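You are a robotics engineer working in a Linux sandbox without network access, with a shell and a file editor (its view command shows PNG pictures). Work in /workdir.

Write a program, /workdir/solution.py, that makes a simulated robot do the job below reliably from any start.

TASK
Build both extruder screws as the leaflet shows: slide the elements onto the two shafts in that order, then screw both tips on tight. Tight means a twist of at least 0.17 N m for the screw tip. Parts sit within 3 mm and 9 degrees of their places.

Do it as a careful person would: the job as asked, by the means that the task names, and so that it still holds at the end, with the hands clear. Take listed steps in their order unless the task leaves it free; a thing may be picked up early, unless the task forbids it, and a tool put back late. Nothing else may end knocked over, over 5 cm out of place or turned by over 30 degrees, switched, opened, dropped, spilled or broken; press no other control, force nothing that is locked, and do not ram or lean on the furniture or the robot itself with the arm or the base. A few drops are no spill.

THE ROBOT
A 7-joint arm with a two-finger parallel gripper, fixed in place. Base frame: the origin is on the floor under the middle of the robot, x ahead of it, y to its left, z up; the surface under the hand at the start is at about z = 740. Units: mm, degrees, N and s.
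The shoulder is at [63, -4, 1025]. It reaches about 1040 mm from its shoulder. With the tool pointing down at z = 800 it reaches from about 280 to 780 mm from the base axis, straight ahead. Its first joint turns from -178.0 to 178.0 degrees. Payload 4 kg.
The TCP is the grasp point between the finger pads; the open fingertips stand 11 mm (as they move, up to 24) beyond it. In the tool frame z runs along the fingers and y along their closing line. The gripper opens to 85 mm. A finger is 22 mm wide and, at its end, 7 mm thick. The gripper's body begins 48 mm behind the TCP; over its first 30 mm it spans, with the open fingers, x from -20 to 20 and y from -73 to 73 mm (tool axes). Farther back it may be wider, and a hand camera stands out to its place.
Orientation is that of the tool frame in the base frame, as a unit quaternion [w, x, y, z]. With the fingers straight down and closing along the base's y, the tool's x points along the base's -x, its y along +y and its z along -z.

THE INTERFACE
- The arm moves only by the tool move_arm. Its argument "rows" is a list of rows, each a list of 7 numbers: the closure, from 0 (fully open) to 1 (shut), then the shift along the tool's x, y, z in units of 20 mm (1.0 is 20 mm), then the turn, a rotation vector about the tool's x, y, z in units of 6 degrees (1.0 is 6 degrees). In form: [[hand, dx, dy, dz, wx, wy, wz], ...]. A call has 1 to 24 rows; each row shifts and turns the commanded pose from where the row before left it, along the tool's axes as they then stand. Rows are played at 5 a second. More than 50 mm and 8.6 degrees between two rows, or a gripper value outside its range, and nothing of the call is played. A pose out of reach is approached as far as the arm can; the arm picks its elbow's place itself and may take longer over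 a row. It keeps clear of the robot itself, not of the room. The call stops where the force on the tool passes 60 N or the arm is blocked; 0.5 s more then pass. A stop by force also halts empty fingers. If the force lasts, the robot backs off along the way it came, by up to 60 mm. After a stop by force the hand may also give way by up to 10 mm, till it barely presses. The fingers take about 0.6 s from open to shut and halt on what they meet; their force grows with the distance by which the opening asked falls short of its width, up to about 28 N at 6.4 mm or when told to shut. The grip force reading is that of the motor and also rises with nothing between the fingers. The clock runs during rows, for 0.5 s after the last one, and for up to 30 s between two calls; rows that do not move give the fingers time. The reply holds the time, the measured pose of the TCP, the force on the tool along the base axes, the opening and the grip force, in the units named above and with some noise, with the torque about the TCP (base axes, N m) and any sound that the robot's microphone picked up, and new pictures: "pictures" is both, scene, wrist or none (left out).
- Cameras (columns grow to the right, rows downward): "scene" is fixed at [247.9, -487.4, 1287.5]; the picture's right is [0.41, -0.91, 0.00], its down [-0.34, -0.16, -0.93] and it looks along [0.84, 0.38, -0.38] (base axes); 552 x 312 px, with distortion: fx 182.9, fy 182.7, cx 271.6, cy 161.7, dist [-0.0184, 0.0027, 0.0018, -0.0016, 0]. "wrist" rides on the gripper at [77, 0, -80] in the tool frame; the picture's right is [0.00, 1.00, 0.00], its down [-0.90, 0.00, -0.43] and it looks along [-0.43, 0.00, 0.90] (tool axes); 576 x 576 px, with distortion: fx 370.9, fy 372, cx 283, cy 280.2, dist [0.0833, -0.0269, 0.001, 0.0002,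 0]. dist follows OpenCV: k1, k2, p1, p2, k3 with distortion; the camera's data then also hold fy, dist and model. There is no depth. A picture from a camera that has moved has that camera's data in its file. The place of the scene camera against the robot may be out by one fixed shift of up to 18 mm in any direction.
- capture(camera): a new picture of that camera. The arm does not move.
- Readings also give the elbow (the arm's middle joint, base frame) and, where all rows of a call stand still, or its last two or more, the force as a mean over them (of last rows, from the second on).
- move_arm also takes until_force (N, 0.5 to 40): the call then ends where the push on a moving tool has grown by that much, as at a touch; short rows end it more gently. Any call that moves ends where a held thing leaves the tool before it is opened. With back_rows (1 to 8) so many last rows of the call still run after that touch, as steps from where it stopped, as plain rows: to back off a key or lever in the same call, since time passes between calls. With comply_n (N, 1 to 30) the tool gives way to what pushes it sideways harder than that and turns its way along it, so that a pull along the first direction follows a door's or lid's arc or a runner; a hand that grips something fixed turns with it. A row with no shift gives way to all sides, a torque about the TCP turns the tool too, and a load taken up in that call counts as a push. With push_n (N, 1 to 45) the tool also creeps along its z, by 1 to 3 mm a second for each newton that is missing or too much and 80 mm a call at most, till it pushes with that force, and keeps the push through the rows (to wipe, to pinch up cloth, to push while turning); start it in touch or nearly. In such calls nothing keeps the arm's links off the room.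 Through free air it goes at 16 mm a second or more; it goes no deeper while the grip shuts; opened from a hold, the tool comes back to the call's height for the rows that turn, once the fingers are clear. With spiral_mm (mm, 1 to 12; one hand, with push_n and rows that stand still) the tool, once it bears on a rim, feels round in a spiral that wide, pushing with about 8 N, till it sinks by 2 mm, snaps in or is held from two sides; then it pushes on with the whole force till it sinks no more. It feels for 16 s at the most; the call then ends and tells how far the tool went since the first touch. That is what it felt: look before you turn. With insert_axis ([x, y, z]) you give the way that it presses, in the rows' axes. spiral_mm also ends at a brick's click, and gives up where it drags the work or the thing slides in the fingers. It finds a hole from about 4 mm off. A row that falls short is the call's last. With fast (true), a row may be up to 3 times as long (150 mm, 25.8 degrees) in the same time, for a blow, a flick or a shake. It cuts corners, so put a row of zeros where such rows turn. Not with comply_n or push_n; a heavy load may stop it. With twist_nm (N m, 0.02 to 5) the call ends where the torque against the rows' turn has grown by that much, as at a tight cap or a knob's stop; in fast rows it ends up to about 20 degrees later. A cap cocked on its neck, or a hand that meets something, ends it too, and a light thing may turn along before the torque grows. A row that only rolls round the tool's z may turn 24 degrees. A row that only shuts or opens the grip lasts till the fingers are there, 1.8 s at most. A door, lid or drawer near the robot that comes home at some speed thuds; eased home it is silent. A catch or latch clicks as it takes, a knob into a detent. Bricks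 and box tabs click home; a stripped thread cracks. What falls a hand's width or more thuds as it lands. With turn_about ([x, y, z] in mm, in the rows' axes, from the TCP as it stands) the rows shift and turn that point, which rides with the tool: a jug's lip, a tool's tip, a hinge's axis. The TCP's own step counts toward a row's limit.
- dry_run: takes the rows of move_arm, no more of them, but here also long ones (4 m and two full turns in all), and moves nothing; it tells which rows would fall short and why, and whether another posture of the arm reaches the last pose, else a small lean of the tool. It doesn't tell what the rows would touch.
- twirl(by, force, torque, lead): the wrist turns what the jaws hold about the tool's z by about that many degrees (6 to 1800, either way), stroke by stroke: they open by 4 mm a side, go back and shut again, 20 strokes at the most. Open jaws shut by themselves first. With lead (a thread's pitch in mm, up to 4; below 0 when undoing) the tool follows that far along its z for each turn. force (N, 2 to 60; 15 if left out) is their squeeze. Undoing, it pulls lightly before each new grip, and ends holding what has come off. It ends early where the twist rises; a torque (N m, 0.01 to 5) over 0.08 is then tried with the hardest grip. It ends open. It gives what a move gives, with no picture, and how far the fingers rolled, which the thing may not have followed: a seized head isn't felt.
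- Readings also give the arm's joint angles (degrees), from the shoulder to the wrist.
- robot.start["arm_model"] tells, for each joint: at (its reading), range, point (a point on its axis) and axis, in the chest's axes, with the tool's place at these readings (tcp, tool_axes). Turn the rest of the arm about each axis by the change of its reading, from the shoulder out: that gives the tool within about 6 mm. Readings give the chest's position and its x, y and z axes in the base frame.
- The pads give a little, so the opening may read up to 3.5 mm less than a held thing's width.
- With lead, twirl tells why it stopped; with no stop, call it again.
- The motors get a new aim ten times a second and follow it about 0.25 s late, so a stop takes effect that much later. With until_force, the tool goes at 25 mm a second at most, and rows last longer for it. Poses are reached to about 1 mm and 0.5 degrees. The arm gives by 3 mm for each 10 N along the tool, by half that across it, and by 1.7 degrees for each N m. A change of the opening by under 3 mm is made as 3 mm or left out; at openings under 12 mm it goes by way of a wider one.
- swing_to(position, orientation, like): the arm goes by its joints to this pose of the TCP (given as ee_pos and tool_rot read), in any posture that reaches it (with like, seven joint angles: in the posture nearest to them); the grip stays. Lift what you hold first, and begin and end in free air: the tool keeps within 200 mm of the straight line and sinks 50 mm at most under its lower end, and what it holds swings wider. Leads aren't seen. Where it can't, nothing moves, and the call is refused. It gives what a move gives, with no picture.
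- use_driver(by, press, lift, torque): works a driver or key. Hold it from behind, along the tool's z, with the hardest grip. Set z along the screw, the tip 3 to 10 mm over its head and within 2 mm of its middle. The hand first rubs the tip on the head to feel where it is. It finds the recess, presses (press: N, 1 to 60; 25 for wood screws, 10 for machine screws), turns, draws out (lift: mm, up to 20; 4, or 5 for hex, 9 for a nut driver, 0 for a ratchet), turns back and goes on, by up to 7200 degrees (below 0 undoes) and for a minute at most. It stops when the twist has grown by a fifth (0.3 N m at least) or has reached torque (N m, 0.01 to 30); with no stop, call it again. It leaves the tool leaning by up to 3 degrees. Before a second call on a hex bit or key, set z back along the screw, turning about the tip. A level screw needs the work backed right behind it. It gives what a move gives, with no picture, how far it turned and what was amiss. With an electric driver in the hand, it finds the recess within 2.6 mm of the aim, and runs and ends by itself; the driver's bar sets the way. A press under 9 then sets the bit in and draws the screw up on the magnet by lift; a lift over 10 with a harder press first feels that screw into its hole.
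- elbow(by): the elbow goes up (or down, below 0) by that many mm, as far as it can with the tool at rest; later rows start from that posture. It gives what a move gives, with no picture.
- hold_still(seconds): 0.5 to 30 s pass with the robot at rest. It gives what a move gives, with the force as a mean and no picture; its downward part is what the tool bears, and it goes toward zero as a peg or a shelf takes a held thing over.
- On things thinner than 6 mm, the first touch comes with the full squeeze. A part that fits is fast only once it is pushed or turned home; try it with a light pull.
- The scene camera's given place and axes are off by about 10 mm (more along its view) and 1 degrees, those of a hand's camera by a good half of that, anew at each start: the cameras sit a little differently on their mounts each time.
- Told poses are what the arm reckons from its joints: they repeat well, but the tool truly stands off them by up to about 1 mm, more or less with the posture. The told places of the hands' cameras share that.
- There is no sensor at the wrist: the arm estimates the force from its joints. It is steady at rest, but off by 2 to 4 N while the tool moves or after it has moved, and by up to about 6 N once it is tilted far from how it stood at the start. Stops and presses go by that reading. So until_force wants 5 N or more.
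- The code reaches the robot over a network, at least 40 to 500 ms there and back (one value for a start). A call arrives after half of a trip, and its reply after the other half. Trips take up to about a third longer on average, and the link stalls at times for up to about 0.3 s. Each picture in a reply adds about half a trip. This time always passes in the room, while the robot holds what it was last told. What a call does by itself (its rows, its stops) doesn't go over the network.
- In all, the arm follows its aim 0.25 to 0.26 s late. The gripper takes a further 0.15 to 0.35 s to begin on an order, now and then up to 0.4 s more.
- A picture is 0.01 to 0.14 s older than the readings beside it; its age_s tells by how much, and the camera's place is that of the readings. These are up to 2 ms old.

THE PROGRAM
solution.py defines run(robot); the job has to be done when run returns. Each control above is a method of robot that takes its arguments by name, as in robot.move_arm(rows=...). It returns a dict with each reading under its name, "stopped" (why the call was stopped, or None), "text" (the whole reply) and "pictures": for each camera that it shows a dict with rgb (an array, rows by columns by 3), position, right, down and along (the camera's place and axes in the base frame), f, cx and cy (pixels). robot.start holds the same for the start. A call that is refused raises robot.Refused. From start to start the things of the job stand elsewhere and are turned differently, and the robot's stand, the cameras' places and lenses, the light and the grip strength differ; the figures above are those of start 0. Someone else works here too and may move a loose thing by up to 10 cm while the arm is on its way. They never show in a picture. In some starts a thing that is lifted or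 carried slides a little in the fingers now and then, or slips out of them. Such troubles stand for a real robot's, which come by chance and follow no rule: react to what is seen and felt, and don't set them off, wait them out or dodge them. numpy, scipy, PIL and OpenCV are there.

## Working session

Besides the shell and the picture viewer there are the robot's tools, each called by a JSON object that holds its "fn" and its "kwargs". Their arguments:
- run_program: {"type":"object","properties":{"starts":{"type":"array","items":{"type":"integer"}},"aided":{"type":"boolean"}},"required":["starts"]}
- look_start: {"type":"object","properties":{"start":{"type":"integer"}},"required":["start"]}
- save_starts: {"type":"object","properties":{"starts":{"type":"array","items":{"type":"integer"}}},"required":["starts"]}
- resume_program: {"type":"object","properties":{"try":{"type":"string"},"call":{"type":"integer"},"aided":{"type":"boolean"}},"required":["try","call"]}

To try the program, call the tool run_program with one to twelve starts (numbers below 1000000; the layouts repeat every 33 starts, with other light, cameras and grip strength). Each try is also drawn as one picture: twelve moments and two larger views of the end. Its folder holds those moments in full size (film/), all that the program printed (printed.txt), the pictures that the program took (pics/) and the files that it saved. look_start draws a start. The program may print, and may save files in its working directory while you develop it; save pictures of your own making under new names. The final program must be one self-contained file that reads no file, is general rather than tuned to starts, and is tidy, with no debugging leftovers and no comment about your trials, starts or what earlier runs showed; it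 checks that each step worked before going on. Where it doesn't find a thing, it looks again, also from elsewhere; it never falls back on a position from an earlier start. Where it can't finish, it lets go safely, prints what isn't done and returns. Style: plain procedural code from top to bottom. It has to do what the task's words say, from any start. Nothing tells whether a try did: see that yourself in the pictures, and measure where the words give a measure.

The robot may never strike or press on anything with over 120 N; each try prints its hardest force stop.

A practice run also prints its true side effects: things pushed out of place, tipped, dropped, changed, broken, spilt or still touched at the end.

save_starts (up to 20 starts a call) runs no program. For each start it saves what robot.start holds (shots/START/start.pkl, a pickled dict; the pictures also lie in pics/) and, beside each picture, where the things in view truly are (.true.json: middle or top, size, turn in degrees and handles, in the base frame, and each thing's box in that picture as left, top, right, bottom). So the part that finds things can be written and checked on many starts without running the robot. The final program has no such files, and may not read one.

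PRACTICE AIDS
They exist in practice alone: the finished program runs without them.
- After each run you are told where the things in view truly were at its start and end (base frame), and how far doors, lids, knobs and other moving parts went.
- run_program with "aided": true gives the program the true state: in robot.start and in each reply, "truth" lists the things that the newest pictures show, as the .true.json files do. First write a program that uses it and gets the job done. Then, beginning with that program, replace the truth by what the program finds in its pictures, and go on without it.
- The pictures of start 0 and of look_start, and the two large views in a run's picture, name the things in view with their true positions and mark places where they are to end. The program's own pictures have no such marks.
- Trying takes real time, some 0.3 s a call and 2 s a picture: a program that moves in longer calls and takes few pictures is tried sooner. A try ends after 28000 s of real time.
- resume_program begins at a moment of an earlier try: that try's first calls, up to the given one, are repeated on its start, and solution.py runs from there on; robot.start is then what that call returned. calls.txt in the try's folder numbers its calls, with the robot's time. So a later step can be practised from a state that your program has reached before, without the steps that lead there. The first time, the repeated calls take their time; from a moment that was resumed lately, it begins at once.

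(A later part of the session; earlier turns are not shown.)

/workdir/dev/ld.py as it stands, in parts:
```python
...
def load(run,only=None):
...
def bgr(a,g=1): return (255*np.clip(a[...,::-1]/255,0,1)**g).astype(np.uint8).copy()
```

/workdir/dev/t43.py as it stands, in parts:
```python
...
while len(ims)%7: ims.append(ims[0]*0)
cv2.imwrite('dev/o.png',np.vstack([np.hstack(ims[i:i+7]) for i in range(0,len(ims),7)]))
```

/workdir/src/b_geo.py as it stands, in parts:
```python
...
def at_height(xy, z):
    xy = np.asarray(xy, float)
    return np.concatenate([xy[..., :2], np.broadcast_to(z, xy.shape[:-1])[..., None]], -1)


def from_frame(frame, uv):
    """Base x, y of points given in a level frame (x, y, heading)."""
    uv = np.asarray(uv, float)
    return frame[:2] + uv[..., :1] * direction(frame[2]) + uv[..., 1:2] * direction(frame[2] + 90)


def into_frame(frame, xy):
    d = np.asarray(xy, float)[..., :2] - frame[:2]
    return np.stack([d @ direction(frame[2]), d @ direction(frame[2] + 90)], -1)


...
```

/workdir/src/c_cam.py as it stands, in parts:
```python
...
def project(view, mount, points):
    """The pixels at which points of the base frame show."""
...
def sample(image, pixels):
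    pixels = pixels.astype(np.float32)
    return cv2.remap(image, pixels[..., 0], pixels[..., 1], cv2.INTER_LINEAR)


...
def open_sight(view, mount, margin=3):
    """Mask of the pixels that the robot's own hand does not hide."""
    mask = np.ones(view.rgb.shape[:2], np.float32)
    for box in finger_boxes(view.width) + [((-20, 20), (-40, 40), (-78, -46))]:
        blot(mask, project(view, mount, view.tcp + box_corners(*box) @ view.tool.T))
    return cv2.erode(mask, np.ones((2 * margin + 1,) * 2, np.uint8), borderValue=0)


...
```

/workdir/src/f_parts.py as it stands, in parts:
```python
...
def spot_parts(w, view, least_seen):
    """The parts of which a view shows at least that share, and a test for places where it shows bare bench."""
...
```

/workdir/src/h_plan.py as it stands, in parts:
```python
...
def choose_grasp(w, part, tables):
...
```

```bash
cd /workdir && cat dev/ld.py; nproc; cat dev/t62.py | head -40
```

```text
import pickle,glob,sys,json,os
sys.path.insert(0,'/workdir/dev'); from mont import mont
import numpy as np
np.set_printoptions(suppress=True,linewidth=200)
def source(): return ''.join(open(f).read() for f in sorted(glob.glob('/workdir/src/[a-z]_*.py')))
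exec(source())
def load(run,only=None):
    files=sorted(glob.glob(f'{run}/pics/*_wrist.png'),key=lambda f:int(os.path.basename(f).split('_')[0]))[1:]
    if os.path.exists(f'{run}/log.pkl'):
        L=pickle.load(open(f'{run}/log.pkl','rb')); out=[]
        files=files[-len(L):] if len(files)>len(L) else files
        for i,(d,f) in enumerate(zip(L,files)):
            v=SimpleNamespace(**d); v.file=f; v.index=i
            if only is None or only(v): v.rgb=cv2.imread(f)[...,::-1].astype(np.float32); out.append(v)
        return out
    s=int(run.split('start')[1]); d=pickle.load(open(f'/workdir/shots/{s}/start.pkl','rb')); v0=make_view(d['pictures']['wrist'],d)
    out=[]
    for f in files:
        j=json.load(open(f[:-3]+'json')); j['rgb']=cv2.imread(f)[...,::-1]
        v=make_view(j,d); v.tool=v.axes@v0.axes.T@v0.tool; v.tcp=v.place-v.tool@((v0.place-v0.tcp)@v0.tool); v.truth=None; out.append(v)
    return out
def bgr(a,g=1): return (255*np.clip(a[...,::-1]/255,0,1)**g).astype(np.uint8).copy()
2
import re,glob,numpy as np,collections
D=[]
for f in sorted(glob.glob('runs/03[3-9]*/trace.txt')+glob.glob('runs/04*/trace.txt')):
    L=open(f).read().split('\n')
    for i,l in enumerate(L):
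        m=re.search(r'# measure (\w+) \[(.*?)\] z([\d.]+) -> \[(.*?)\] yaw([-\d.]+) c([\d.]+) s([\d.]+)  TRUE (.*)',l)
        if not m or float(m[3])<800: continue
        T=eval(m[8]); 
        if not T: continue
        g=np.array(m[2].split(),float); s=np.array(m[4].split(),float); t=np.array(T[0][1][:2])
        D.append((round(np.linalg.norm(s-g),1),round(np.linalg.norm(s-t),1),m[1],m[7],T[0][3],f[5:17],L[i-1].split()[2],L[i+1].split()[-1]))
print(len(D),np.percentile([d[0] for d in D],[50,90,99]))
for d in sorted(D,reverse=True)[:14]: print(*d)
print()
for d in sorted(D,key=lambda d:-d[1])[:8]: print(*d)
print([d[2:] for d in D if d[2] in('kneading','mixing') and (d[4]>170)!=(d[7]=='True')], sum(d[7]=='True' for d in D))
```

```bash
cd /workdir && cat > dev/t64.py <<'EOF'
exec(open('/workdir/dev/ld.py').read())
KIND={'conveying element':'conveying','kneading block':'kneading','reverse element':'reverse','mixing element':'mixing','screw tip':'tip'}
for run in sys.argv[1:]:
    V=load(run,lambda v:v.tag[:2]==['look_from_above','search'] or v.tag[1:2]==['survey'])
    last=V[-1]; ph=[]
    allT=np.array([t['centre'][:2] for d in pickle.load(open(run+'/log.pkl','rb')) for t in d['truth'] or [] if t['name'] in KIND])
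    for v in V:
        w=SimpleNamespace(mount=last.mount,stand=last.stand,leaflet=last.leaflet,stack_top=v.stack_top,parts=[])
        if w.leaflet is None: break
        found,_=spot_parts(w,v,0.55 if v.tag[1]=='search' else 0.8)
        for p in found:
            if np.linalg.norm(allT-p.xy,axis=1).min()>20:
                u=into_frame(w.leaflet,p.xy)
                p.askew=True; g=choose_grasp(w,p,{})
                ph.append((v.index,p.kind[0],p.xy.round().tolist(),int(u[0]),round(p.doubt,1),g is not None))
    print(run,len(V),ph,flush=True)
EOF
(python3 dev/t64.py runs/067_start41[2-7] > /tmp/a.txt &  python3 dev/t64.py runs/067_start41[89] runs/067_start42? runs/061_start130 > /tmp/b.txt; wait); cat /tmp/a.txt /tmp/b.txt
```

```text
runs/067_start412 58 [(129, 'm', [269.0, -432.0], -597, np.float64(1.7), True), (129, 'm', [275.0, -461.0], -592, np.float64(5.9), True), (134, 'k', [274.0, -323.0], -585, np.float64(3.9), True)]
runs/067_start413 61 [(149, 'm', [873.0, 395.0], 161, np.float64(4.3), False), (149, 'm', [881.0, 421.0], 170, np.float64(4.8), False)]
runs/067_start414 27 [(50, 'm', [277.0, 77.0], -574, np.float64(6.7), True), (50, 'm', [280.0, 108.0], -574, np.float64(8.8), True)]
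runs/067_start415 60 [(67, 'c', [406.0, 121.0], -330, np.float64(10.6), True), (123, 'c', [181.0, 359.0], -542, np.float64(8.8), True)]
runs/067_start416 30 []
runs/067_start417 61 [(125, 'c', [803.0, 60.0], 24, np.float64(8.7), True), (146, 'c', [230.0, -268.0], -524, np.float64(3.8), True)]
runs/067_start418 50 [(61, 'k', [269.0, -369.0], -551, np.float64(3.0), True), (70, 'c', [276.0, 327.0], -580, np.float64(4.4), True), (71, 'k', [276.0, 230.0], -575, np.float64(5.8), True), (81, 'c', [282.0, -205.0], -546, np.float64(3.9), True), (83, 'k', [271.0, -285.0], -553, np.float64(2.9), True)]
runs/067_start419 59 [(123, 'c', [424.0, 103.0], -577, np.float64(8.3), True), (130, 'm', [7.0, -307.0], -572, np.float64(2.8), True), (135, 'm', [940.0, -358.0], 112, np.float64(8.4), False)]
runs/067_start420 60 [(62, 'c', [184.0, 277.0], -565, np.float64(3.9), True)]
runs/067_start421 27 []
runs/067_start422 32 [(36, 'k', [447.0, 85.0], -299, np.float64(1.4), True), (43, 'k', [697.0, 99.0], -49, np.float64(1.9), True), (88, 'c', [181.0, 276.0], -559, np.float64(3.9), True)]
runs/067_start423 44 [(115, 'm', [872.0, 284.0], 130, np.float64(6.1), False), (115, 'm', [867.0, 308.0], 126, np.float64(7.8), False)]
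runs/061_start130 45 [(80, 'm', [225.0, -395.0], -574, np.float64(6.8), True)]
```

```bash
cd /workdir && cat > dev/t65.py <<'EOF'
exec(open('/workdir/dev/ld.py').read())
tiles={}
for run in sorted(glob.glob('runs/04[1-6]_start*')+glob.glob('runs/067_*')+glob.glob('runs/061_*')+glob.glob('runs/037_*')):
    s=int(run.split('start')[1])%33
    if s in tiles or not os.path.exists(run+'/log.pkl'): continue
    L=pickle.load(open(run+'/log.pkl','rb')); last=L[-1]
    if last['leaflet'] is None: continue
    V=load(run,lambda v:v.index<14)
    a,b=np.meshgrid(np.linspace(320,0,160),np.linspace(215,-215,215),indexing='ij')
    P=at_height(from_frame(last['leaflet'],np.stack([a*0.57,b],-1)),740+a*0.82)
    best=None
    for v in V:
        px=project(v,last['mount'],P); ok=sample(open_sight(v,last['mount']),px)
        if best is None or ok.mean()>best[0]: best=(ok.mean(),sample(v.rgb,px))
    t=bgr(best[1]); cv2.putText(t,str(s),(3,14),0,.5,(0,0,255),1); tiles[s]=t
print(sorted(tiles))
T=[tiles[k] for k in sorted(tiles)]; T+=[0*T[0]]*(-len(T)%6)
cv2.imwrite('dev/o.png',np.vstack([np.hstack(T[i:i+6]) for i in range(0,len(T),6)]))
EOF
python3 dev/t65.py
```

```text
[0, 1, 2, 3, 4, 5, 6, 7, 8, 9, 10, 11, 12, 13, 14, 15, 16, 17, 18, 19, 20, 21, 22, 23, 24, 25, 26, 27, 28, 29, 30, 31, 32]
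```

View /workdir/dev/o.png

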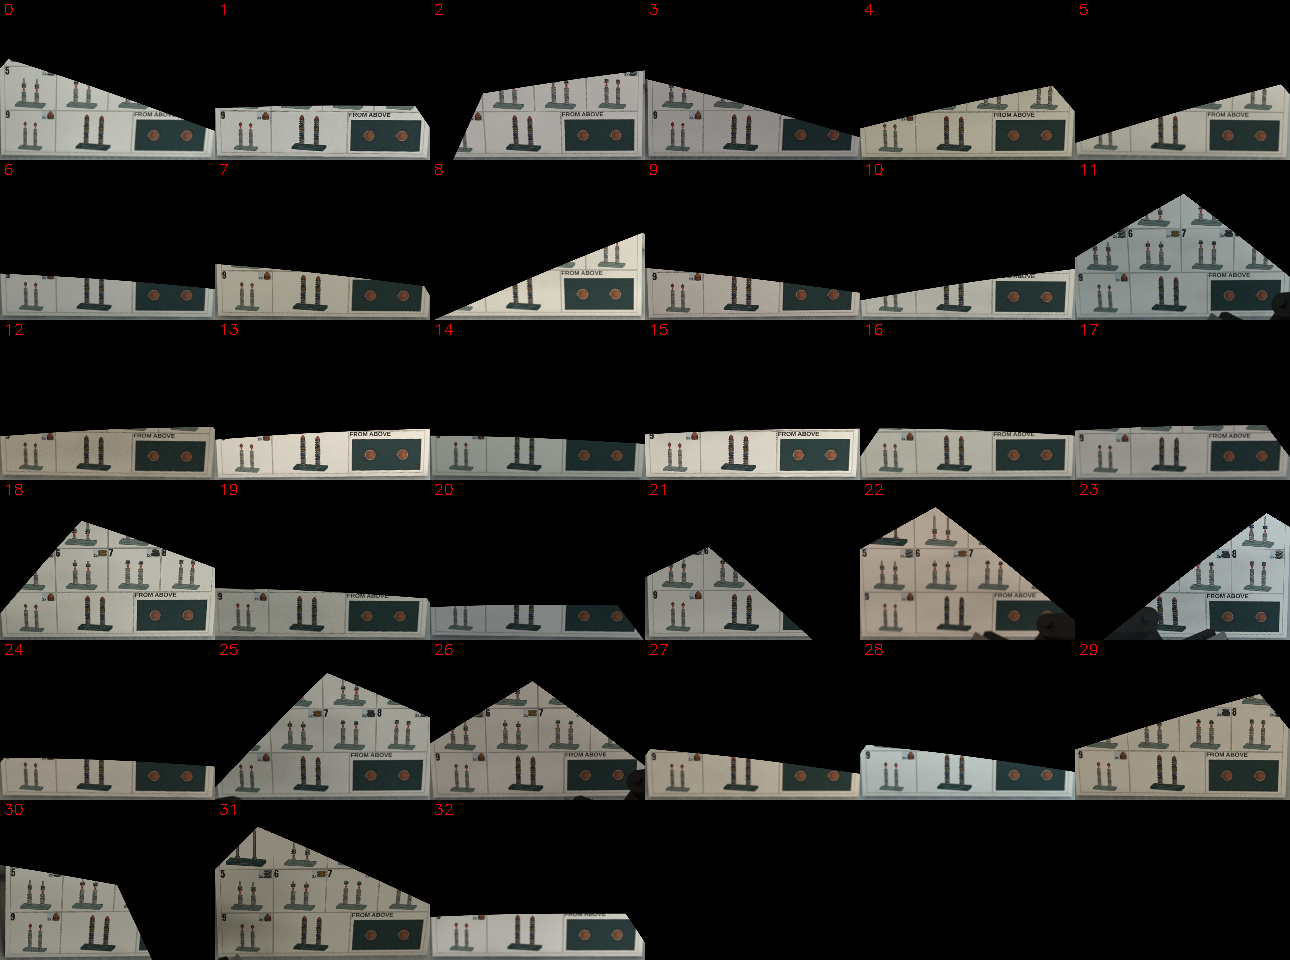

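```bash
cd /workdir && cat src/[a-z]_*.py > solution.py && python3 -m py_compile solution.py && (python3 -m pyflakes solution.py 2>/dev/null; true) && cp solution.py /tmp/final_cand2.py && diff /tmp/final_cand1.py solution.py; wc -l solution.py; awk 'length>120' solution.py | wc -l; grep -n "open(\|truth\|pickle" solution.py
```

```text
33c33
< FULL_OPENING = 85.0
---
> FULL_OPENING, FIRM_GRIP = 85.0, 32.0
833c833,834
<         least = np.minimum(least, np.minimum(gap(100 - u, z - 890), 180 - u))
---
>         # Only the fingertips may go in among the things that stand along the wall.
>         least = np.minimum(least, np.minimum(gap(np.maximum(100 - u, 800 - z), z - 890), 180 - u))
1340,1342c1341,1347
<     """Turns a tip down its thread, stroke by stroke, and tightens it. Tells whether the twist showed it tight."""
<     ahead = azimuth(w.shafts[shaft])
<     for _ in range(8):
---
>     """Turns a tip down its thread, stroke by stroke, and tightens it. Tells whether the twist showed it tight.
> 
>     The pads slip on a seated tip, so that a stroke adds only a little; a weak grip is given more strokes.
>     """
>     ahead, strokes = azimuth(w.shafts[shaft]), 0
>     while strokes < 8 + 1.5 * max(FIRM_GRIP - w.reading["gripper_force"], 0):
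>         strokes += 1
1401a1407
>             print(f"A {grasp.kind} part has left the fingers; looking for it.")
1440 solution.py
0
```

{"fn": "run_program", "kwargs": {"starts": [424,425,426,427,428,429,430,431,432,433,434,435]}}

```text
start 424: the program ran to its end; ended at 1120 s after 450 calls; force stops 0; side effects: none; picture: runs/069_start424/film.png
truly, at the start (base frame, mm): conveying element middle [787.0, 67.0, 753.0], turned -176.0 degrees; kneading block middle [797.0, 279.0, 750.0], turned -16.0 degrees; reverse element middle [552.0, 38.0, 747.0], turned 125.0 degrees; conveying element middle [738.0, 95.0, 753.0], turned 168.0 degrees; mixing element middle [678.0, -186.0, 748.0], turned -13.0 degrees; kneading block middle [753.0, -12.0, 750.0], turned 68.0 degrees; conveying element middle [752.0, -168.0, 753.0], turned -20.0 degrees; conveying element middle [517.0, -272.0, 753.0], turned 102.0 degrees; kneading block middle [602.0, -284.0, 750.0], turned -79.0 degrees; reverse element middle [723.0, -101.0, 747.0], turned 105.0 degrees; conveying element middle [562.0, -105.0, 753.0], turned 83.0 degrees; mixing element middle [700.0, -20.0, 748.0], turned -167.0 degrees; kneading block middle [795.0, -256.0, 750.0], turned 169.0 degrees; conveying element middle [701.0, -394.0, 753.0], turned -177.0 degrees; screw tip middle [461.0, -93.0, 754.0], turned -144.0 degrees; screw tip middle [704.0, -284.0, 754.0], turned -76.0 degrees
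truly, at the end (base frame, mm): conveying element middle [640.0, -5.0, 789.0], turned 90.0 degrees; kneading block middle [640.0, -95.0, 812.0], turned 89.0 degrees; reverse element middle [640.0, -5.0, 829.0], turned 88.0 degrees; conveying element middle [640.0, -95.0, 789.0], turned -91.0 degrees; mixing element middle [640.0, -5.0, 870.0], turned -93.0 degrees; kneading block middle [640.0, -5.0, 888.0], turned 87.0 degrees; conveying element middle [640.0, -5.0, 849.0], turned -93.0 degrees; conveying element middle [640.0, -95.0, 911.0], turned 85.0 degrees; kneading block middle [640.0, -5.0, 812.0], turned -92.0 degrees; reverse element middle [640.0, -95.0, 829.0], turned -91.0 degrees; conveying element middle [640.0, -5.0, 911.0], turned 85.0 degrees; mixing element middle [640.0, -95.0, 870.0], turned -93.0 degrees; kneading block middle [640.0, -95.0, 888.0], turned 86.0 degrees; conveying element middle [640.0, -95.0, 849.0], turned -96.0 degrees; screw tip middle [640.0, -5.0, 938.0], turned -65.0 degrees; screw tip middle [640.0, -95.0, 938.0], turned -10.0 degrees
Both screws are built and their tips are tight.

start 425: the program ran to its end; ended at 934 s after 433 calls; force stops 0; side effects: none; picture: runs/069_start425/film.png
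truly, at the start (base frame, mm): conveying element middle [661.0, 138.0, 753.0], turned 17.0 degrees; kneading block middle [767.0, -108.0, 750.0], turned 88.0 degrees; reverse element middle [649.0, 255.0, 747.0], turned -126.0 degrees; conveying element middle [475.0, 36.0, 753.0], turned 3.0 degrees; mixing element middle [743.0, -52.0, 748.0], turned 151.0 degrees; kneading block middle [811.0, 176.0, 750.0], turned 159.0 degrees; conveying element middle [420.0, 150.0, 753.0], turned -56.0 degrees; conveying element middle [516.0, -282.0, 753.0], turned -131.0 degrees; kneading block middle [589.0, -295.0, 750.0], turned -139.0 degrees; reverse element middle [624.0, 89.0, 747.0], turned 179.0 degrees; conveying element middle [679.0, -209.0, 753.0], turned -109.0 degrees; mixing element middle [671.0, -303.0, 748.0], turned 105.0 degrees; kneading block middle [504.0, -104.0, 750.0], turned -36.0 degrees; conveying element middle [553.0, 2.0, 753.0], turned -122.0 degrees; screw tip middle [479.0, 94.0, 754.0], turned 67.0 degrees; screw tip middle [554.0, -174.0, 754.0], turned -72.0 degrees
truly, at the end (base frame, mm): conveying element middle [640.0, -5.0, 789.0], turned -91.0 degrees; kneading block middle [640.0, -5.0, 812.0], turned 89.0 degrees; reverse element middle [640.0, -5.0, 829.0], turned 88.0 degrees; conveying element middle [640.0, -95.0, 911.0], turned -96.0 degrees; mixing element middle [640.0, -95.0, 870.0], turned -153.0 degrees; kneading block middle [640.0, -95.0, 888.0], turned 86.0 degrees; conveying element middle [640.0, -5.0, 911.0], turned -96.0 degrees; conveying element middle [640.0, -95.0, 789.0], turned -91.0 degrees; kneading block middle [640.0, -95.0, 812.0], turned -91.0 degrees; reverse element middle [640.0, -95.0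, 829.0], turned -93.0 degrees; conveying element middle [640.0, -95.0, 849.0], turned -92.0 degrees; mixing element middle [640.0, -5.0, 870.0], turned 26.0 degrees; kneading block middle [640.0, -5.0, 888.0], turned 86.0 degrees; conveying element middle [640.0, -5.0, 849.0], turned -93.0 degrees; screw tip middle [640.0, -5.0, 938.0], turned 126.0 degrees; screw tip middle [640.0, -95.0, 938.0], turned 16.0 degrees
Both screws are built and their tips are tight.

start 426: the program ran to its end; ended at 930 s after 439 calls; force stops 0; side effects: none; picture: runs/069_start426/film.png
truly, at the start (base frame, mm): conveying element middle [624.0, 201.0, 753.0], turned 20.0 degrees; kneading block middle [687.0, 301.0, 750.0], turned -149.0 degrees; reverse element middle [713.0, -105.0, 747.0], turned 74.0 degrees; conveying element middle [559.0, 313.0, 753.0], turned 131.0 degrees; mixing element middle [751.0, 52.0, 748.0], turned -47.0 degrees; kneading block middle [456.0, 126.0, 750.0], turned 90.0 degrees; conveying element middle [436.0, 295.0, 753.0], turned -15.0 degrees; conveying element middle [638.0, -243.0, 753.0], turned 169.0 degrees; kneading block middle [485.0, -44.0, 750.0], turned -43.0 degrees; reverse element middle [328.0, -122.0, 747.0], turned 3.0 degrees; conveying element middle [716.0, -303.0, 753.0], turned 66.0 degrees; mixing element middle [713.0, 108.0, 748.0], turned 36.0 degrees; kneading block middle [665.0, 16.0, 750.0], turned 28.0 degrees; conveying element middle [449.0, 77.0, 753.0], turned -77.0 degrees; screw tip middle [650.0, 391.0, 754.0], turned 178.0 degrees; screw tip middle [653.0, -154.0, 754.0], turned -146.0 degrees
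truly, at the end (base frame, mm): conveying element middle [590.0, 5.0, 911.0], turned 86.0 degrees; kneading block middle [590.0, 95.0, 812.0], turned 89.0 degrees; reverse element middle [590.0, 95.0, 829.0], turned 87.0 degrees; conveying element middle [590.0, 5.0, 849.0], turned 88.0 degrees; mixing element middle [590.0, 95.0, 870.0], turned -33.0 degrees; kneading block middle [590.0, 95.0, 888.0], turned 86.0 degrees; conveying element middle [590.0, 5.0, 789.0], turned 89.0 degrees; conveying element middle [590.0, 95.0, 789.0], turned 89.0 degrees; kneading block middle [590.0, 5.0, 812.0], turned 89.0 degrees; reverse element middle [590.0, 5.0, 829.0], turned 89.0 degrees; conveying element middle [590.0, 95.0, 849.0], turned 88.0 degrees; mixing element middle [590.0, 5.0, 870.0], turned 28.0 degrees; kneading block middle [590.0, 5.0, 888.0], turned -93.0 degrees; conveying element middle [590.0, 95.0, 911.0], turned -94.0 degrees; screw tip middle [590.0, 5.0, 938.0], turned -178.0 degrees; screw tip middle [590.0, 95.0, 938.0], turned -56.0 degrees
Both screws are built and their tips are tight.

start 427: the program ran to its end; ended at 929 s after 427 calls; force stops 0; side effects: none; picture: runs/069_start427/film.png
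truly, at the start (base frame, mm): conveying element middle [417.0, 168.0, 753.0], turned 162.0 degrees; kneading block middle [499.0, 250.0, 750.0], turned -108.0 degrees; reverse element middle [596.0, 233.0, 747.0], turned -132.0 degrees; conveying element middle [749.0, 75.0, 753.0], turned -25.0 degrees; mixing element middle [676.0, 19.0, 748.0], turned -68.0 degrees; kneading block middle [727.0, 152.0, 750.0], turned -70.0 degrees; conveying element middle [704.0, 242.0, 753.0], turned -52.0 degrees; conveying element middle [398.0, 5.0, 753.0], turned 149.0 degrees; kneading block middle [383.0, -62.0, 750.0], turned 79.0 degrees; reverse element middle [723.0, -120.0, 747.0], turned 82.0 degrees; conveying element middle [479.0, 146.0, 753.0], turned -174.0 degrees; mixing element middle [716.0, -210.0, 748.0], turned 27.0 degrees; kneading block middle [438.0, -181.0, 750.0], turned -32.0 degrees; conveying element middle [580.0, -156.0, 753.0], turned 64.0 degrees; screw tip middle [694.0, 356.0, 754.0], turned -56.0 degrees; screw tip middle [671.0, -73.0, 754.0], turned -1.0 degrees
truly, at the end (base frame, mm): conveying element middle [590.0, 5.0, 849.0], turned -93.0 degrees; kneading block middle [590.0, 95.0, 888.0], turned -94.0 degrees; reverse element middle [590.0, 95.0, 829.0], turned -90.0 degrees; conveying element middle [590.0, 95.0, 789.0], turned -91.0 degrees; mixing element middle [590.0, 95.0, 870.0], turned 146.0 degrees; kneading block middle [590.0, 95.0, 812.0], turned -92.0 degrees; conveying element middle [590.0, 5.0, 789.0], turned -92.0 degrees; conveying element middle [590.0, 95.0, 911.0], turned -95.0 degrees; kneading block middle [590.0, 5.0, 888.0], turned 87.0 degrees; reverse element middle [590.0, 5.0, 829.0], turned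 89.0 degrees; conveying element middle [590.0, 95.0, 849.0], turned 87.0 degrees; mixing element middle [590.0, 5.0, 870.0], turned 28.0 degrees; kneading block middle [590.0, 5.0, 812.0], turned 88.0 degrees; conveying element middle [590.0, 5.0, 911.0], turned 86.0 degrees; screw tip middle [590.0, 5.0, 938.0], turned 42.0 degrees; screw tip middle [590.0, 95.0, 938.0], turned 82.0 degrees
Both screws are built and their tips are tight.

start 428: the program ran to its end; ended at 895 s after 418 calls; force stops 0; side effects: none; picture: runs/069_start428/film.png
truly, at the start (base frame, mm): conveying element middle [708.0, 66.0, 753.0], turned -135.0 degrees; kneading block middle [520.0, 356.0, 750.0], turned -124.0 degrees; reverse element middle [694.0, 315.0, 747.0], turned -23.0 degrees; conveying element middle [530.0, 45.0, 753.0], turned 137.0 degrees; mixing element middle [817.0, 89.0, 748.0], turned -66.0 degrees; kneading block middle [685.0, 248.0, 750.0], turned -29.0 degrees; conveying element middle [850.0, 268.0, 753.0], turned 115.0 degrees; conveying element middle [653.0, -211.0, 753.0], turned -163.0 degrees; kneading block middle [571.0, -123.0, 750.0], turned -139.0 degrees; reverse element middle [525.0, 196.0, 747.0], turned -120.0 degrees; conveying element middle [772.0, 4.0, 753.0], turned -145.0 degrees; mixing element middle [508.0, -234.0, 748.0], turned 113.0 degrees; kneading block middle [831.0, -261.0, 750.0], turned 60.0 degrees; conveying element middle [623.0, -334.0, 753.0], turned 108.0 degrees; screw tip middle [468.0, 84.0, 754.0], turned 24.0 degrees; screw tip middle [687.0, -156.0, 754.0], turned -57.0 degrees
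truly, at the end (base frame, mm): conveying element middle [640.0, 5.0, 911.0], turned 85.0 degrees; kneading block middle [640.0, 95.0, 812.0], turned 88.0 degrees; reverse element middle [640.0, 95.0, 829.0], turned -92.0 degrees; conveying element middle [640.0, 95.0, 849.0], turned 88.0 degrees; mixing element middle [640.0, 95.0, 870.0], turned -153.0 degrees; kneading block middle [640.0, 95.0, 887.0], turned -94.0 degrees; conveying element middle [640.0, 5.0, 849.0], turned 88.0 degrees; conveying element middle [640.0, 6.0, 789.0], turned -91.0 degrees; kneading block middle [640.0, 5.0, 812.0], turned -91.0 degrees; reverse element middle [640.0, 5.0, 829.0], turned -92.0 degrees; conveying element middle [640.0, 95.0, 789.0], turned 88.0 degrees; mixing element middle [640.0, 5.0, 870.0], turned -93.0 degrees; kneading block middle [640.0, 5.0, 888.0], turned 86.0 degrees; conveying element middle [640.0, 95.0, 910.0], turned -95.0 degrees; screw tip middle [640.0, 95.0, 937.0], turned -3.0 degrees; screw tip middle [640.0, 5.0, 938.0], turned 27.0 degrees
Both screws are built and their tips are tight.

start 429: the program ran to its end; ended at 914 s after 431 calls; force stops 0; side effects: none; picture: runs/069_start429/film.png
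truly, at the start (base frame, mm): conveying element middle [577.0, 146.0, 753.0], turned -73.0 degrees; kneading block middle [509.0, 79.0, 750.0], turned 66.0 degrees; reverse element middle [558.0, 296.0, 747.0], turned 42.0 degrees; conveying element middle [617.0, 392.0, 753.0], turned 20.0 degrees; mixing element middle [772.0, 278.0, 748.0], turned -178.0 degrees; kneading block middle [715.0, 39.0, 750.0], turned -53.0 degrees; conveying element middle [658.0, 181.0, 753.0], turned -160.0 degrees; conveying element middle [758.0, -195.0, 753.0], turned -96.0 degrees; kneading block middle [712.0, -46.0, 750.0], turned 178.0 degrees; reverse element middle [612.0, -364.0, 747.0], turned 12.0 degrees; conveying element middle [682.0, -113.0, 753.0], turned 168.0 degrees; mixing element middle [455.0, -29.0, 748.0], turned -31.0 degrees; kneading block middle [513.0, -117.0, 750.0], turned -150.0 degrees; conveying element middle [695.0, -184.0, 753.0], turned -19.0 degrees; screw tip middle [722.0, 174.0, 754.0], turned -36.0 degrees; screw tip middle [419.0, -172.0, 754.0], turned 140.0 degrees
truly, at the end (base frame, mm): conveying element middle [590.0, -45.0, 911.0], turned -95.0 degrees; kneading block middle [590.0, -45.0, 888.0], turned 87.0 degrees; reverse element middle [590.0, -45.0, 829.0], turned 89.0 degrees; conveying element middle [590.0, 45.0, 911.0], turned -96.0 degrees; mixing element middle [590.0, -45.0, 870.0], turned -93.0 degrees; kneading block middle [590.0, 45.0, 812.0], turned -94.0 degrees; conveying element middle [590.0, 45.0, 789.0], turned 88.0 degrees; conveying element middle [590.0, 45.0, 849.0], turned -94.0 degrees; kneading block middle [590.0, -45.0, 812.0], turned -91.0 degrees; reverse element middle [590.0, 45.0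, 829.0], turned -93.0 degrees; conveying element middle [590.0, -45.0, 849.0], turned -92.0 degrees; mixing element middle [590.0, 45.0, 870.0], turned -154.0 degrees; kneading block middle [590.0, 45.0, 888.0], turned 85.0 degrees; conveying element middle [590.0, -45.0, 789.0], turned 89.0 degrees; screw tip middle [590.0, -45.0, 938.0], turned 0.0 degrees; screw tip middle [590.0, 45.0, 938.0], turned -152.0 degrees
Both screws are built and their tips are tight.

start 430: the program ran to its end; ended at 1253 s after 532 calls; force stops 0; side effects: none; picture: runs/069_start430/film.png
truly, at the start (base frame, mm): conveying element middle [641.0, 256.0, 753.0], turned -159.0 degrees; kneading block middle [751.0, 66.0, 750.0], turned 176.0 degrees; reverse element middle [769.0, 197.0, 747.0], turned 93.0 degrees; conveying element middle [555.0, 414.0, 753.0], turned -111.0 degrees; mixing element middle [504.0, -42.0, 748.0], turned 13.0 degrees; kneading block middle [562.0, 112.0, 750.0], turned -67.0 degrees; conveying element middle [691.0, 133.0, 753.0], turned 106.0 degrees; conveying element middle [598.0, -289.0, 753.0], turned -7.0 degrees; kneading block middle [490.0, -218.0, 750.0], turned -15.0 degrees; reverse element middle [717.0, -316.0, 747.0], turned 104.0 degrees; conveying element middle [736.0, -209.0, 753.0], turned -136.0 degrees; mixing element middle [443.0, -319.0, 748.0], turned -92.0 degrees; kneading block middle [580.0, 51.0, 750.0], turned -101.0 degrees; conveying element middle [746.0, -118.0, 753.0], turned 167.0 degrees; screw tip middle [552.0, -37.0, 754.0], turned -84.0 degrees; screw tip middle [494.0, -117.0, 754.0], turned 8.0 degrees
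truly, at the end (base frame, mm): conveying element middle [640.0, -45.0, 911.0], turned -96.0 degrees; kneading block middle [640.0, 45.0, 812.0], turned 88.0 degrees; reverse element middle [640.0, -45.0, 829.0], turned 88.0 degrees; conveying element middle [640.0, -45.0, 849.0], turned -92.0 degrees; mixing element middle [640.0, -45.0, 870.0], turned 27.0 degrees; kneading block middle [640.0, 45.0, 888.0], turned -95.0 degrees; conveying element middle [640.0, 45.0, 911.0], turned 84.0 degrees; conveying element middle [640.0, -45.0, 789.0], turned 89.0 degrees; kneading block middle [640.0, -45.0, 812.0], turned 89.0 degrees; reverse element middle [640.0, 45.0, 829.0], turned 87.0 degrees; conveying element middle [640.0, 45.0, 789.0], turned -90.0 degrees; mixing element middle [640.0, 45.0, 870.0], turned -34.0 degrees; kneading block middle [640.0, -45.0, 888.0], turned -94.0 degrees; conveying element middle [640.0, 45.0, 849.0], turned 88.0 degrees; screw tip middle [640.0, -45.0, 938.0], turned 46.0 degrees; screw tip middle [640.0, 45.0, 938.0], turned -74.0 degrees
Both screws are built and their tips are tight.

start 431: the program ran to its end; ended at 1051 s after 440 calls; force stops 0; side effects: none; picture: runs/069_start431/film.png
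truly, at the start (base frame, mm): conveying element middle [552.0, 172.0, 753.0], turned 109.0 degrees; kneading block middle [544.0, 78.0, 750.0], turned 169.0 degrees; reverse element middle [743.0, 81.0, 747.0], turned 58.0 degrees; conveying element middle [474.0, 303.0, 753.0], turned -167.0 degrees; mixing element middle [402.0, -13.0, 748.0], turned 118.0 degrees; kneading block middle [671.0, 252.0, 750.0], turned -114.0 degrees; conveying element middle [732.0, -149.0, 753.0], turned 159.0 degrees; conveying element middle [670.0, -198.0, 753.0], turned -25.0 degrees; kneading block middle [603.0, -474.0, 750.0], turned -58.0 degrees; reverse element middle [700.0, -25.0, 747.0], turned -125.0 degrees; conveying element middle [483.0, -310.0, 753.0], turned 102.0 degrees; mixing element middle [516.0, -180.0, 748.0], turned 10.0 degrees; kneading block middle [588.0, -362.0, 750.0], turned -151.0 degrees; conveying element middle [664.0, -274.0, 753.0], turned 62.0 degrees; screw tip middle [660.0, 151.0, 754.0], turned 133.0 degrees; screw tip middle [514.0, -4.0, 754.0], turned -158.0 degrees
truly, at the end (base frame, mm): conveying element middle [590.0, -95.0, 911.0], turned 84.0 degrees; kneading block middle [590.0, -95.0, 888.0], turned -94.0 degrees; reverse element middle [590.0, -95.0, 829.0], turned 88.0 degrees; conveying element middle [590.0, -95.0, 849.0], turned -93.0 degrees; mixing element middle [590.0, -95.0, 870.0], turned 86.0 degrees; kneading block middle [590.0, -5.0, 812.0], turned 88.0 degrees; conveying element middle [590.0, -5.0, 849.0], turned 87.0 degrees; conveying element middle [590.0, -5.0, 911.0], turned -96.0 degrees; kneading block middle [590.0, -5.0, 888.0], turned -95.0 degrees; reverse element middle [590.0, -5.0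, 829.0], turned -92.0 degrees; conveying element middle [590.0, -95.0, 789.0], turned -91.0 degrees; mixing element middle [590.0, -5.0, 870.0], turned -94.0 degrees; kneading block middle [590.0, -95.0, 812.0], turned -92.0 degrees; conveying element middle [590.0, -5.0, 789.0], turned 89.0 degrees; screw tip middle [590.0, -5.0, 938.0], turned -175.0 degrees; screw tip middle [590.0, -95.0, 938.0], turned 36.0 degrees
Both screws are built and their tips are tight.

start 432: the program ran to its end; ended at 1295 s after 515 calls; force stops 0; side effects: none; picture: runs/069_start432/film.png
truly, at the start (base frame, mm): conveying element middle [619.0, 262.0, 753.0], turned -70.0 degrees; kneading block middle [461.0, -158.0, 750.0], turned -96.0 degrees; reverse element middle [535.0, 254.0, 747.0], turned 29.0 degrees; conveying element middle [677.0, 137.0, 753.0], turned 88.0 degrees; mixing element middle [476.0, -86.0, 748.0], turned -45.0 degrees; kneading block middle [741.0, 277.0, 750.0], turned 44.0 degrees; conveying element middle [460.0, 113.0, 753.0], turned -131.0 degrees; conveying element middle [698.0, 24.0, 753.0], turned 100.0 degrees; kneading block middle [413.0, -1.0, 750.0], turned 40.0 degrees; reverse element middle [509.0, 167.0, 747.0], turned -175.0 degrees; conveying element middle [624.0, -258.0, 753.0], turned 139.0 degrees; mixing element middle [560.0, -144.0, 748.0], turned -54.0 degrees; kneading block middle [688.0, -176.0, 750.0], turned 162.0 degrees; conveying element middle [685.0, -31.0, 753.0], turned 139.0 degrees; screw tip middle [572.0, 335.0, 754.0], turned -92.0 degrees; screw tip middle [626.0, -57.0, 754.0], turned -168.0 degrees
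truly, at the end (base frame, mm): conveying element middle [590.0, 95.0, 789.0], turned -90.0 degrees; kneading block middle [590.0, 95.0, 888.0], turned -91.0 degrees; reverse element middle [590.0, 95.0, 829.0], turned -90.0 degrees; conveying element middle [590.0, 5.0, 849.0], turned 87.0 degrees; mixing element middle [590.0, 5.0, 870.0], turned 86.0 degrees; kneading block middle [590.0, 5.0, 812.0], turned 89.0 degrees; conveying element middle [590.0, 95.0, 911.0], turned 84.0 degrees; conveying element middle [590.0, 5.0, 789.0], turned 89.0 degrees; kneading block middle [590.0, 5.0, 888.0], turned 85.0 degrees; reverse element middle [590.0, 5.0, 829.0], turned -92.0 degrees; conveying element middle [590.0, 5.0, 911.0], turned -96.0 degrees; mixing element middle [590.0, 95.0, 870.0], turned -31.0 degrees; kneading block middle [590.0, 95.0, 812.0], turned 90.0 degrees; conveying element middle [590.0, 95.0, 849.0], turned 90.0 degrees; screw tip middle [590.0, 95.0, 938.0], turned -45.0 degrees; screw tip middle [590.0, 5.0, 938.0], turned -34.0 degrees
A reverse part has left the fingers; looking for it.
Both screws are built and their tips are tight.

start 433: the program ran to its end; ended at 1317 s after 549 calls; force stops 0; side effects: none; picture: runs/069_start433/film.png
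truly, at the start (base frame, mm): conveying element middle [641.0, 524.0, 753.0], turned 108.0 degrees; kneading block middle [706.0, 251.0, 750.0], turned -81.0 degrees; reverse element middle [665.0, 340.0, 747.0], turned 37.0 degrees; conveying element middle [590.0, 462.0, 753.0], turned -102.0 degrees; mixing element middle [642.0, 408.0, 748.0], turned -110.0 degrees; kneading block middle [408.0, 273.0, 750.0], turned -148.0 degrees; conveying element middle [670.0, 105.0, 753.0], turned 107.0 degrees; conveying element middle [600.0, 0.0, 753.0], turned -61.0 degrees; kneading block middle [434.0, -192.0, 750.0], turned -106.0 degrees; reverse element middle [603.0, -158.0, 747.0], turned -63.0 degrees; conveying element middle [608.0, -73.0, 753.0], turned 131.0 degrees; mixing element middle [675.0, -1.0, 748.0], turned 36.0 degrees; kneading block middle [498.0, 55.0, 750.0], turned 90.0 degrees; conveying element middle [476.0, -74.0, 753.0], turned -179.0 degrees; screw tip middle [558.0, 351.0, 754.0], turned 98.0 degrees; screw tip middle [488.0, 225.0, 754.0], turned 49.0 degrees
truly, at the end (base frame, mm): conveying element middle [590.0, 105.0, 849.0], turned 87.0 degrees; kneading block middle [590.0, 195.0, 812.0], turned -91.0 degrees; reverse element middle [590.0, 105.0, 829.0], turned 88.0 degrees; conveying element middle [590.0, 195.0, 849.0], turned 87.0 degrees; mixing element middle [590.0, 195.0, 870.0], turned 145.0 degrees; kneading block middle [590.0, 195.0, 888.0], turned 85.0 degrees; conveying element middle [590.0, 105.0, 911.0], turned 84.0 degrees; conveying element middle [590.0, 105.0, 789.0], turned -92.0 degrees; kneading block middle [590.0, 105.0, 812.0], turned -92.0 degrees; reverse element middle [590.0, 195.0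, 829.0], turned -91.0 degrees; conveying element middle [590.0, 195.0, 789.0], turned 90.0 degrees; mixing element middle [590.0, 105.0, 870.0], turned 27.0 degrees; kneading block middle [590.0, 105.0, 888.0], turned 88.0 degrees; conveying element middle [590.0, 195.0, 911.0], turned 84.0 degrees; screw tip middle [590.0, 195.0, 938.0], turned 154.0 degrees; screw tip middle [590.0, 105.0, 938.0], turned 100.0 degrees
A kneading part has left the fingers; looking for it.
Both screws are built and their tips are tight.

start 434: the program ran to its end; ended at 972 s after 433 calls; force stops 0; side effects: none; picture: runs/069_start434/film.png
truly, at the start (base frame, mm): conveying element middle [542.0, 368.0, 753.0], turned -86.0 degrees; kneading block middle [689.0, 11.0, 750.0], turned 175.0 degrees; reverse element middle [697.0, 289.0, 747.0], turned -129.0 degrees; conveying element middle [467.0, 140.0, 753.0], turned -38.0 degrees; mixing element middle [616.0, 281.0, 748.0], turned 28.0 degrees; kneading block middle [712.0, 224.0, 750.0], turned -43.0 degrees; conveying element middle [604.0, 417.0, 753.0], turned 80.0 degrees; conveying element middle [425.0, -60.0, 753.0], turned 144.0 degrees; kneading block middle [524.0, -41.0, 750.0], turned 21.0 degrees; reverse element middle [602.0, 9.0, 747.0], turned -151.0 degrees; conveying element middle [635.0, 353.0, 753.0], turned 95.0 degrees; mixing element middle [642.0, -144.0, 748.0], turned -65.0 degrees; kneading block middle [679.0, -235.0, 750.0], turned -127.0 degrees; conveying element middle [686.0, 88.0, 753.0], turned 116.0 degrees; screw tip middle [491.0, 341.0, 754.0], turned 18.0 degrees; screw tip middle [413.0, 132.0, 754.0], turned 58.0 degrees
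truly, at the end (base frame, mm): conveying element middle [590.0, 195.0, 911.0], turned -94.0 degrees; kneading block middle [590.0, 195.0, 888.0], turned 87.0 degrees; reverse element middle [590.0, 105.0, 829.0], turned -92.0 degrees; conveying element middle [590.0, 105.0, 911.0], turned -94.0 degrees; mixing element middle [590.0, 105.0, 870.0], turned 147.0 degrees; kneading block middle [590.0, 195.0, 812.0], turned 90.0 degrees; conveying element middle [590.0, 195.0, 789.0], turned 91.0 degrees; conveying element middle [590.0, 105.0, 849.0], turned -92.0 degrees; kneading block middle [590.0, 105.0, 888.0], turned -93.0 degrees; reverse element middle [590.0, 195.0, 829.0], turned 89.0 degrees; conveying element middle [590.0, 105.0, 789.0], turned 90.0 degrees; mixing element middle [590.0, 195.0, 870.0], turned -33.0 degrees; kneading block middle [590.0, 105.0, 812.0], turned -90.0 degrees; conveying element middle [590.0, 195.0, 849.0], turned 87.0 degrees; screw tip middle [590.0, 105.0, 938.0], turned 62.0 degrees; screw tip middle [590.0, 195.0, 938.0], turned 133.0 degrees
Both screws are built and their tips are tight.

start 435: the program ran to its end; ended at 1196 s after 471 calls; force stops 0; side effects: none; picture: runs/069_start435/film.png
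truly, at the start (base frame, mm): conveying element middle [671.0, 189.0, 753.0], turned -165.0 degrees; kneading block middle [744.0, 3.0, 750.0], turned 8.0 degrees; reverse element middle [482.0, 12.0, 747.0], turned 26.0 degrees; conveying element middle [593.0, 254.0, 753.0], turned 4.0 degrees; mixing element middle [741.0, 180.0, 748.0], turned 91.0 degrees; kneading block middle [730.0, 286.0, 750.0], turned 167.0 degrees; conveying element middle [697.0, 360.0, 753.0], turned 108.0 degrees; conveying element middle [564.0, -166.0, 753.0], turned -86.0 degrees; kneading block middle [658.0, -190.0, 750.0], turned -106.0 degrees; reverse element middle [549.0, 20.0, 747.0], turned -62.0 degrees; conveying element middle [403.0, -317.0, 753.0], turned -36.0 degrees; mixing element middle [814.0, -138.0, 748.0], turned 142.0 degrees; kneading block middle [560.0, -96.0, 750.0], turned 93.0 degrees; conveying element middle [479.0, -319.0, 753.0], turned 129.0 degrees; screw tip middle [638.0, 135.0, 754.0], turned 157.0 degrees; screw tip middle [592.0, -232.0, 754.0], turned -20.0 degrees
truly, at the end (base frame, mm): conveying element middle [640.0, -5.0, 789.0], turned 88.0 degrees; kneading block middle [640.0, -5.0, 812.0], turned -92.0 degrees; reverse element middle [640.0, -95.0, 829.0], turned 88.0 degrees; conveying element middle [640.0, -5.0, 849.0], turned -93.0 degrees; mixing element middle [640.0, -95.0, 870.0], turned 146.0 degrees; kneading block middle [640.0, -5.0, 888.0], turned 86.0 degrees; conveying element middle [640.0, -95.0, 849.0], turned 87.0 degrees; conveying element middle [640.0, -95.0, 911.0], turned -96.0 degrees; kneading block middle [640.0, -95.0, 812.0], turned -91.0 degrees; reverse element middle [640.0, -5.0, 829.0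], turned -92.0 degrees; conveying element middle [640.0, -5.0, 911.0], turned -96.0 degrees; mixing element middle [640.0, -5.0, 870.0], turned 87.0 degrees; kneading block middle [640.0, -95.0, 888.0], turned 85.0 degrees; conveying element middle [640.0, -95.0, 789.0], turned -91.0 degrees; screw tip middle [640.0, -95.0, 938.0], turned -158.0 degrees; screw tip middle [640.0, -5.0, 938.0], turned 53.0 degrees
Both screws are built and their tips are tight.
```

```bash
cd /workdir && cmp solution.py /tmp/final_cand2.py && echo same && wc -l solution.py && python3 -m py_compile solution.py && grep -nE "open\(|pickle|truth|imwrite|np\.load|np\.save|json" solution.py; grep -niE "start [0-9]|trial|earlier run|debug" solution.py; sed -n 1,60p solution.py
```

```text
same
1440 solution.py
"""Builds the two extruder screws: threads the elements onto the shafts, then screws the tips on."""
from types import SimpleNamespace

import cv2
import numpy as np
from scipy.ndimage import gaussian_filter1d, maximum_filter1d
from scipy.optimize import least_squares
from scipy.spatial.transform import Rotation

# The job, as the leaflet shows it: every step is done on both shafts.
ORDER = ["conveying", "kneading", "reverse", "conveying", "mixing", "kneading", "conveying"]
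HEIGHT = {"conveying": 26.0, "kneading": 20.0, "reverse": 14.0, "mixing": 16.0, "tip": 28.0}
RADIUS = {"conveying": 14.5, "kneading": 14.5, "reverse": 14.5, "mixing": 14.5, "tip": 12.0}
BORE, BORE_MOUTH = 6.3, 7.2
LEAST_BORE_SCORE = {"conveying": 0.21, "kneading": 0.1, "reverse": 0.18, "mixing": 0.18}
FLIGHT_ANGLE = 22.0
TOP_LOBES = {"kneading": -45.0}
TIGHT = 0.2

# The stand. Its own axes run away from the robot and along the plate to the left.
TABLE_Z, PLATE_Z, SEAT_Z, HEX_TOP_Z, SHAFT_TOP_Z = 740.0, 756.0, 776.0, 924.0, 934.0
PLATE_HALF = np.array([45.0, 95.0])
PLATE_SCREWS = np.array([[-33.0, -83.0], [-33.0, 83.0], [33.0, -83.0], [33.0, 83.0]])
SHAFTS = np.array([[0.0, 45.0], [0.0, -45.0]])
LEAFLET_HALF = 210.0

# The loose parts. One whose sighting has more doubt than SURE is taken to an open place before it is used.
PART_MIDDLE_Z, SAME_PLACE, SURE = 753.0, 20.0, 4.5

# The robot.
SHOULDER = np.array([60.0, 0.0, 1025.0])
UPPER_ARM, FOREARM, WRIST_TO_TCP = 420.8, 314.4, 309.5
FULL_OPENING, FIRM_GRIP = 85.0, 32.0
TRAVEL_Z, LEAN_Z = 992.0, 900.0
TILTS = {35.0: 0.0, 28.0: 0.6, 43.0: 0.6, 21.0: 2.0, 52.0: 2.0, 12.0: 2.0, 0.0: 0.0, -10.0: 2.0, -20.0: 2.0, -32.0: 2.0}
DETOUR, IMPOSSIBLE = 14.0, 100.0


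class Trouble(Exception):
    """A step that could not be done."""


# ---------------------------------------------------------------- geometry

def wrap(angle, period=360.0):
    return (angle + period / 2) % period - period / 2


def direction(angle):
    """Level unit vector(s) at that many degrees from the base's x."""
    a = np.radians(angle)
    return np.stack([np.cos(a), np.sin(a)], -1)


def azimuth(point):
    return np.degrees(np.arctan2(point[1] - SHOULDER[1], point[0] - SHOULDER[0]))


def at_height(xy, z):
    xy = np.asarray(xy, float)
```

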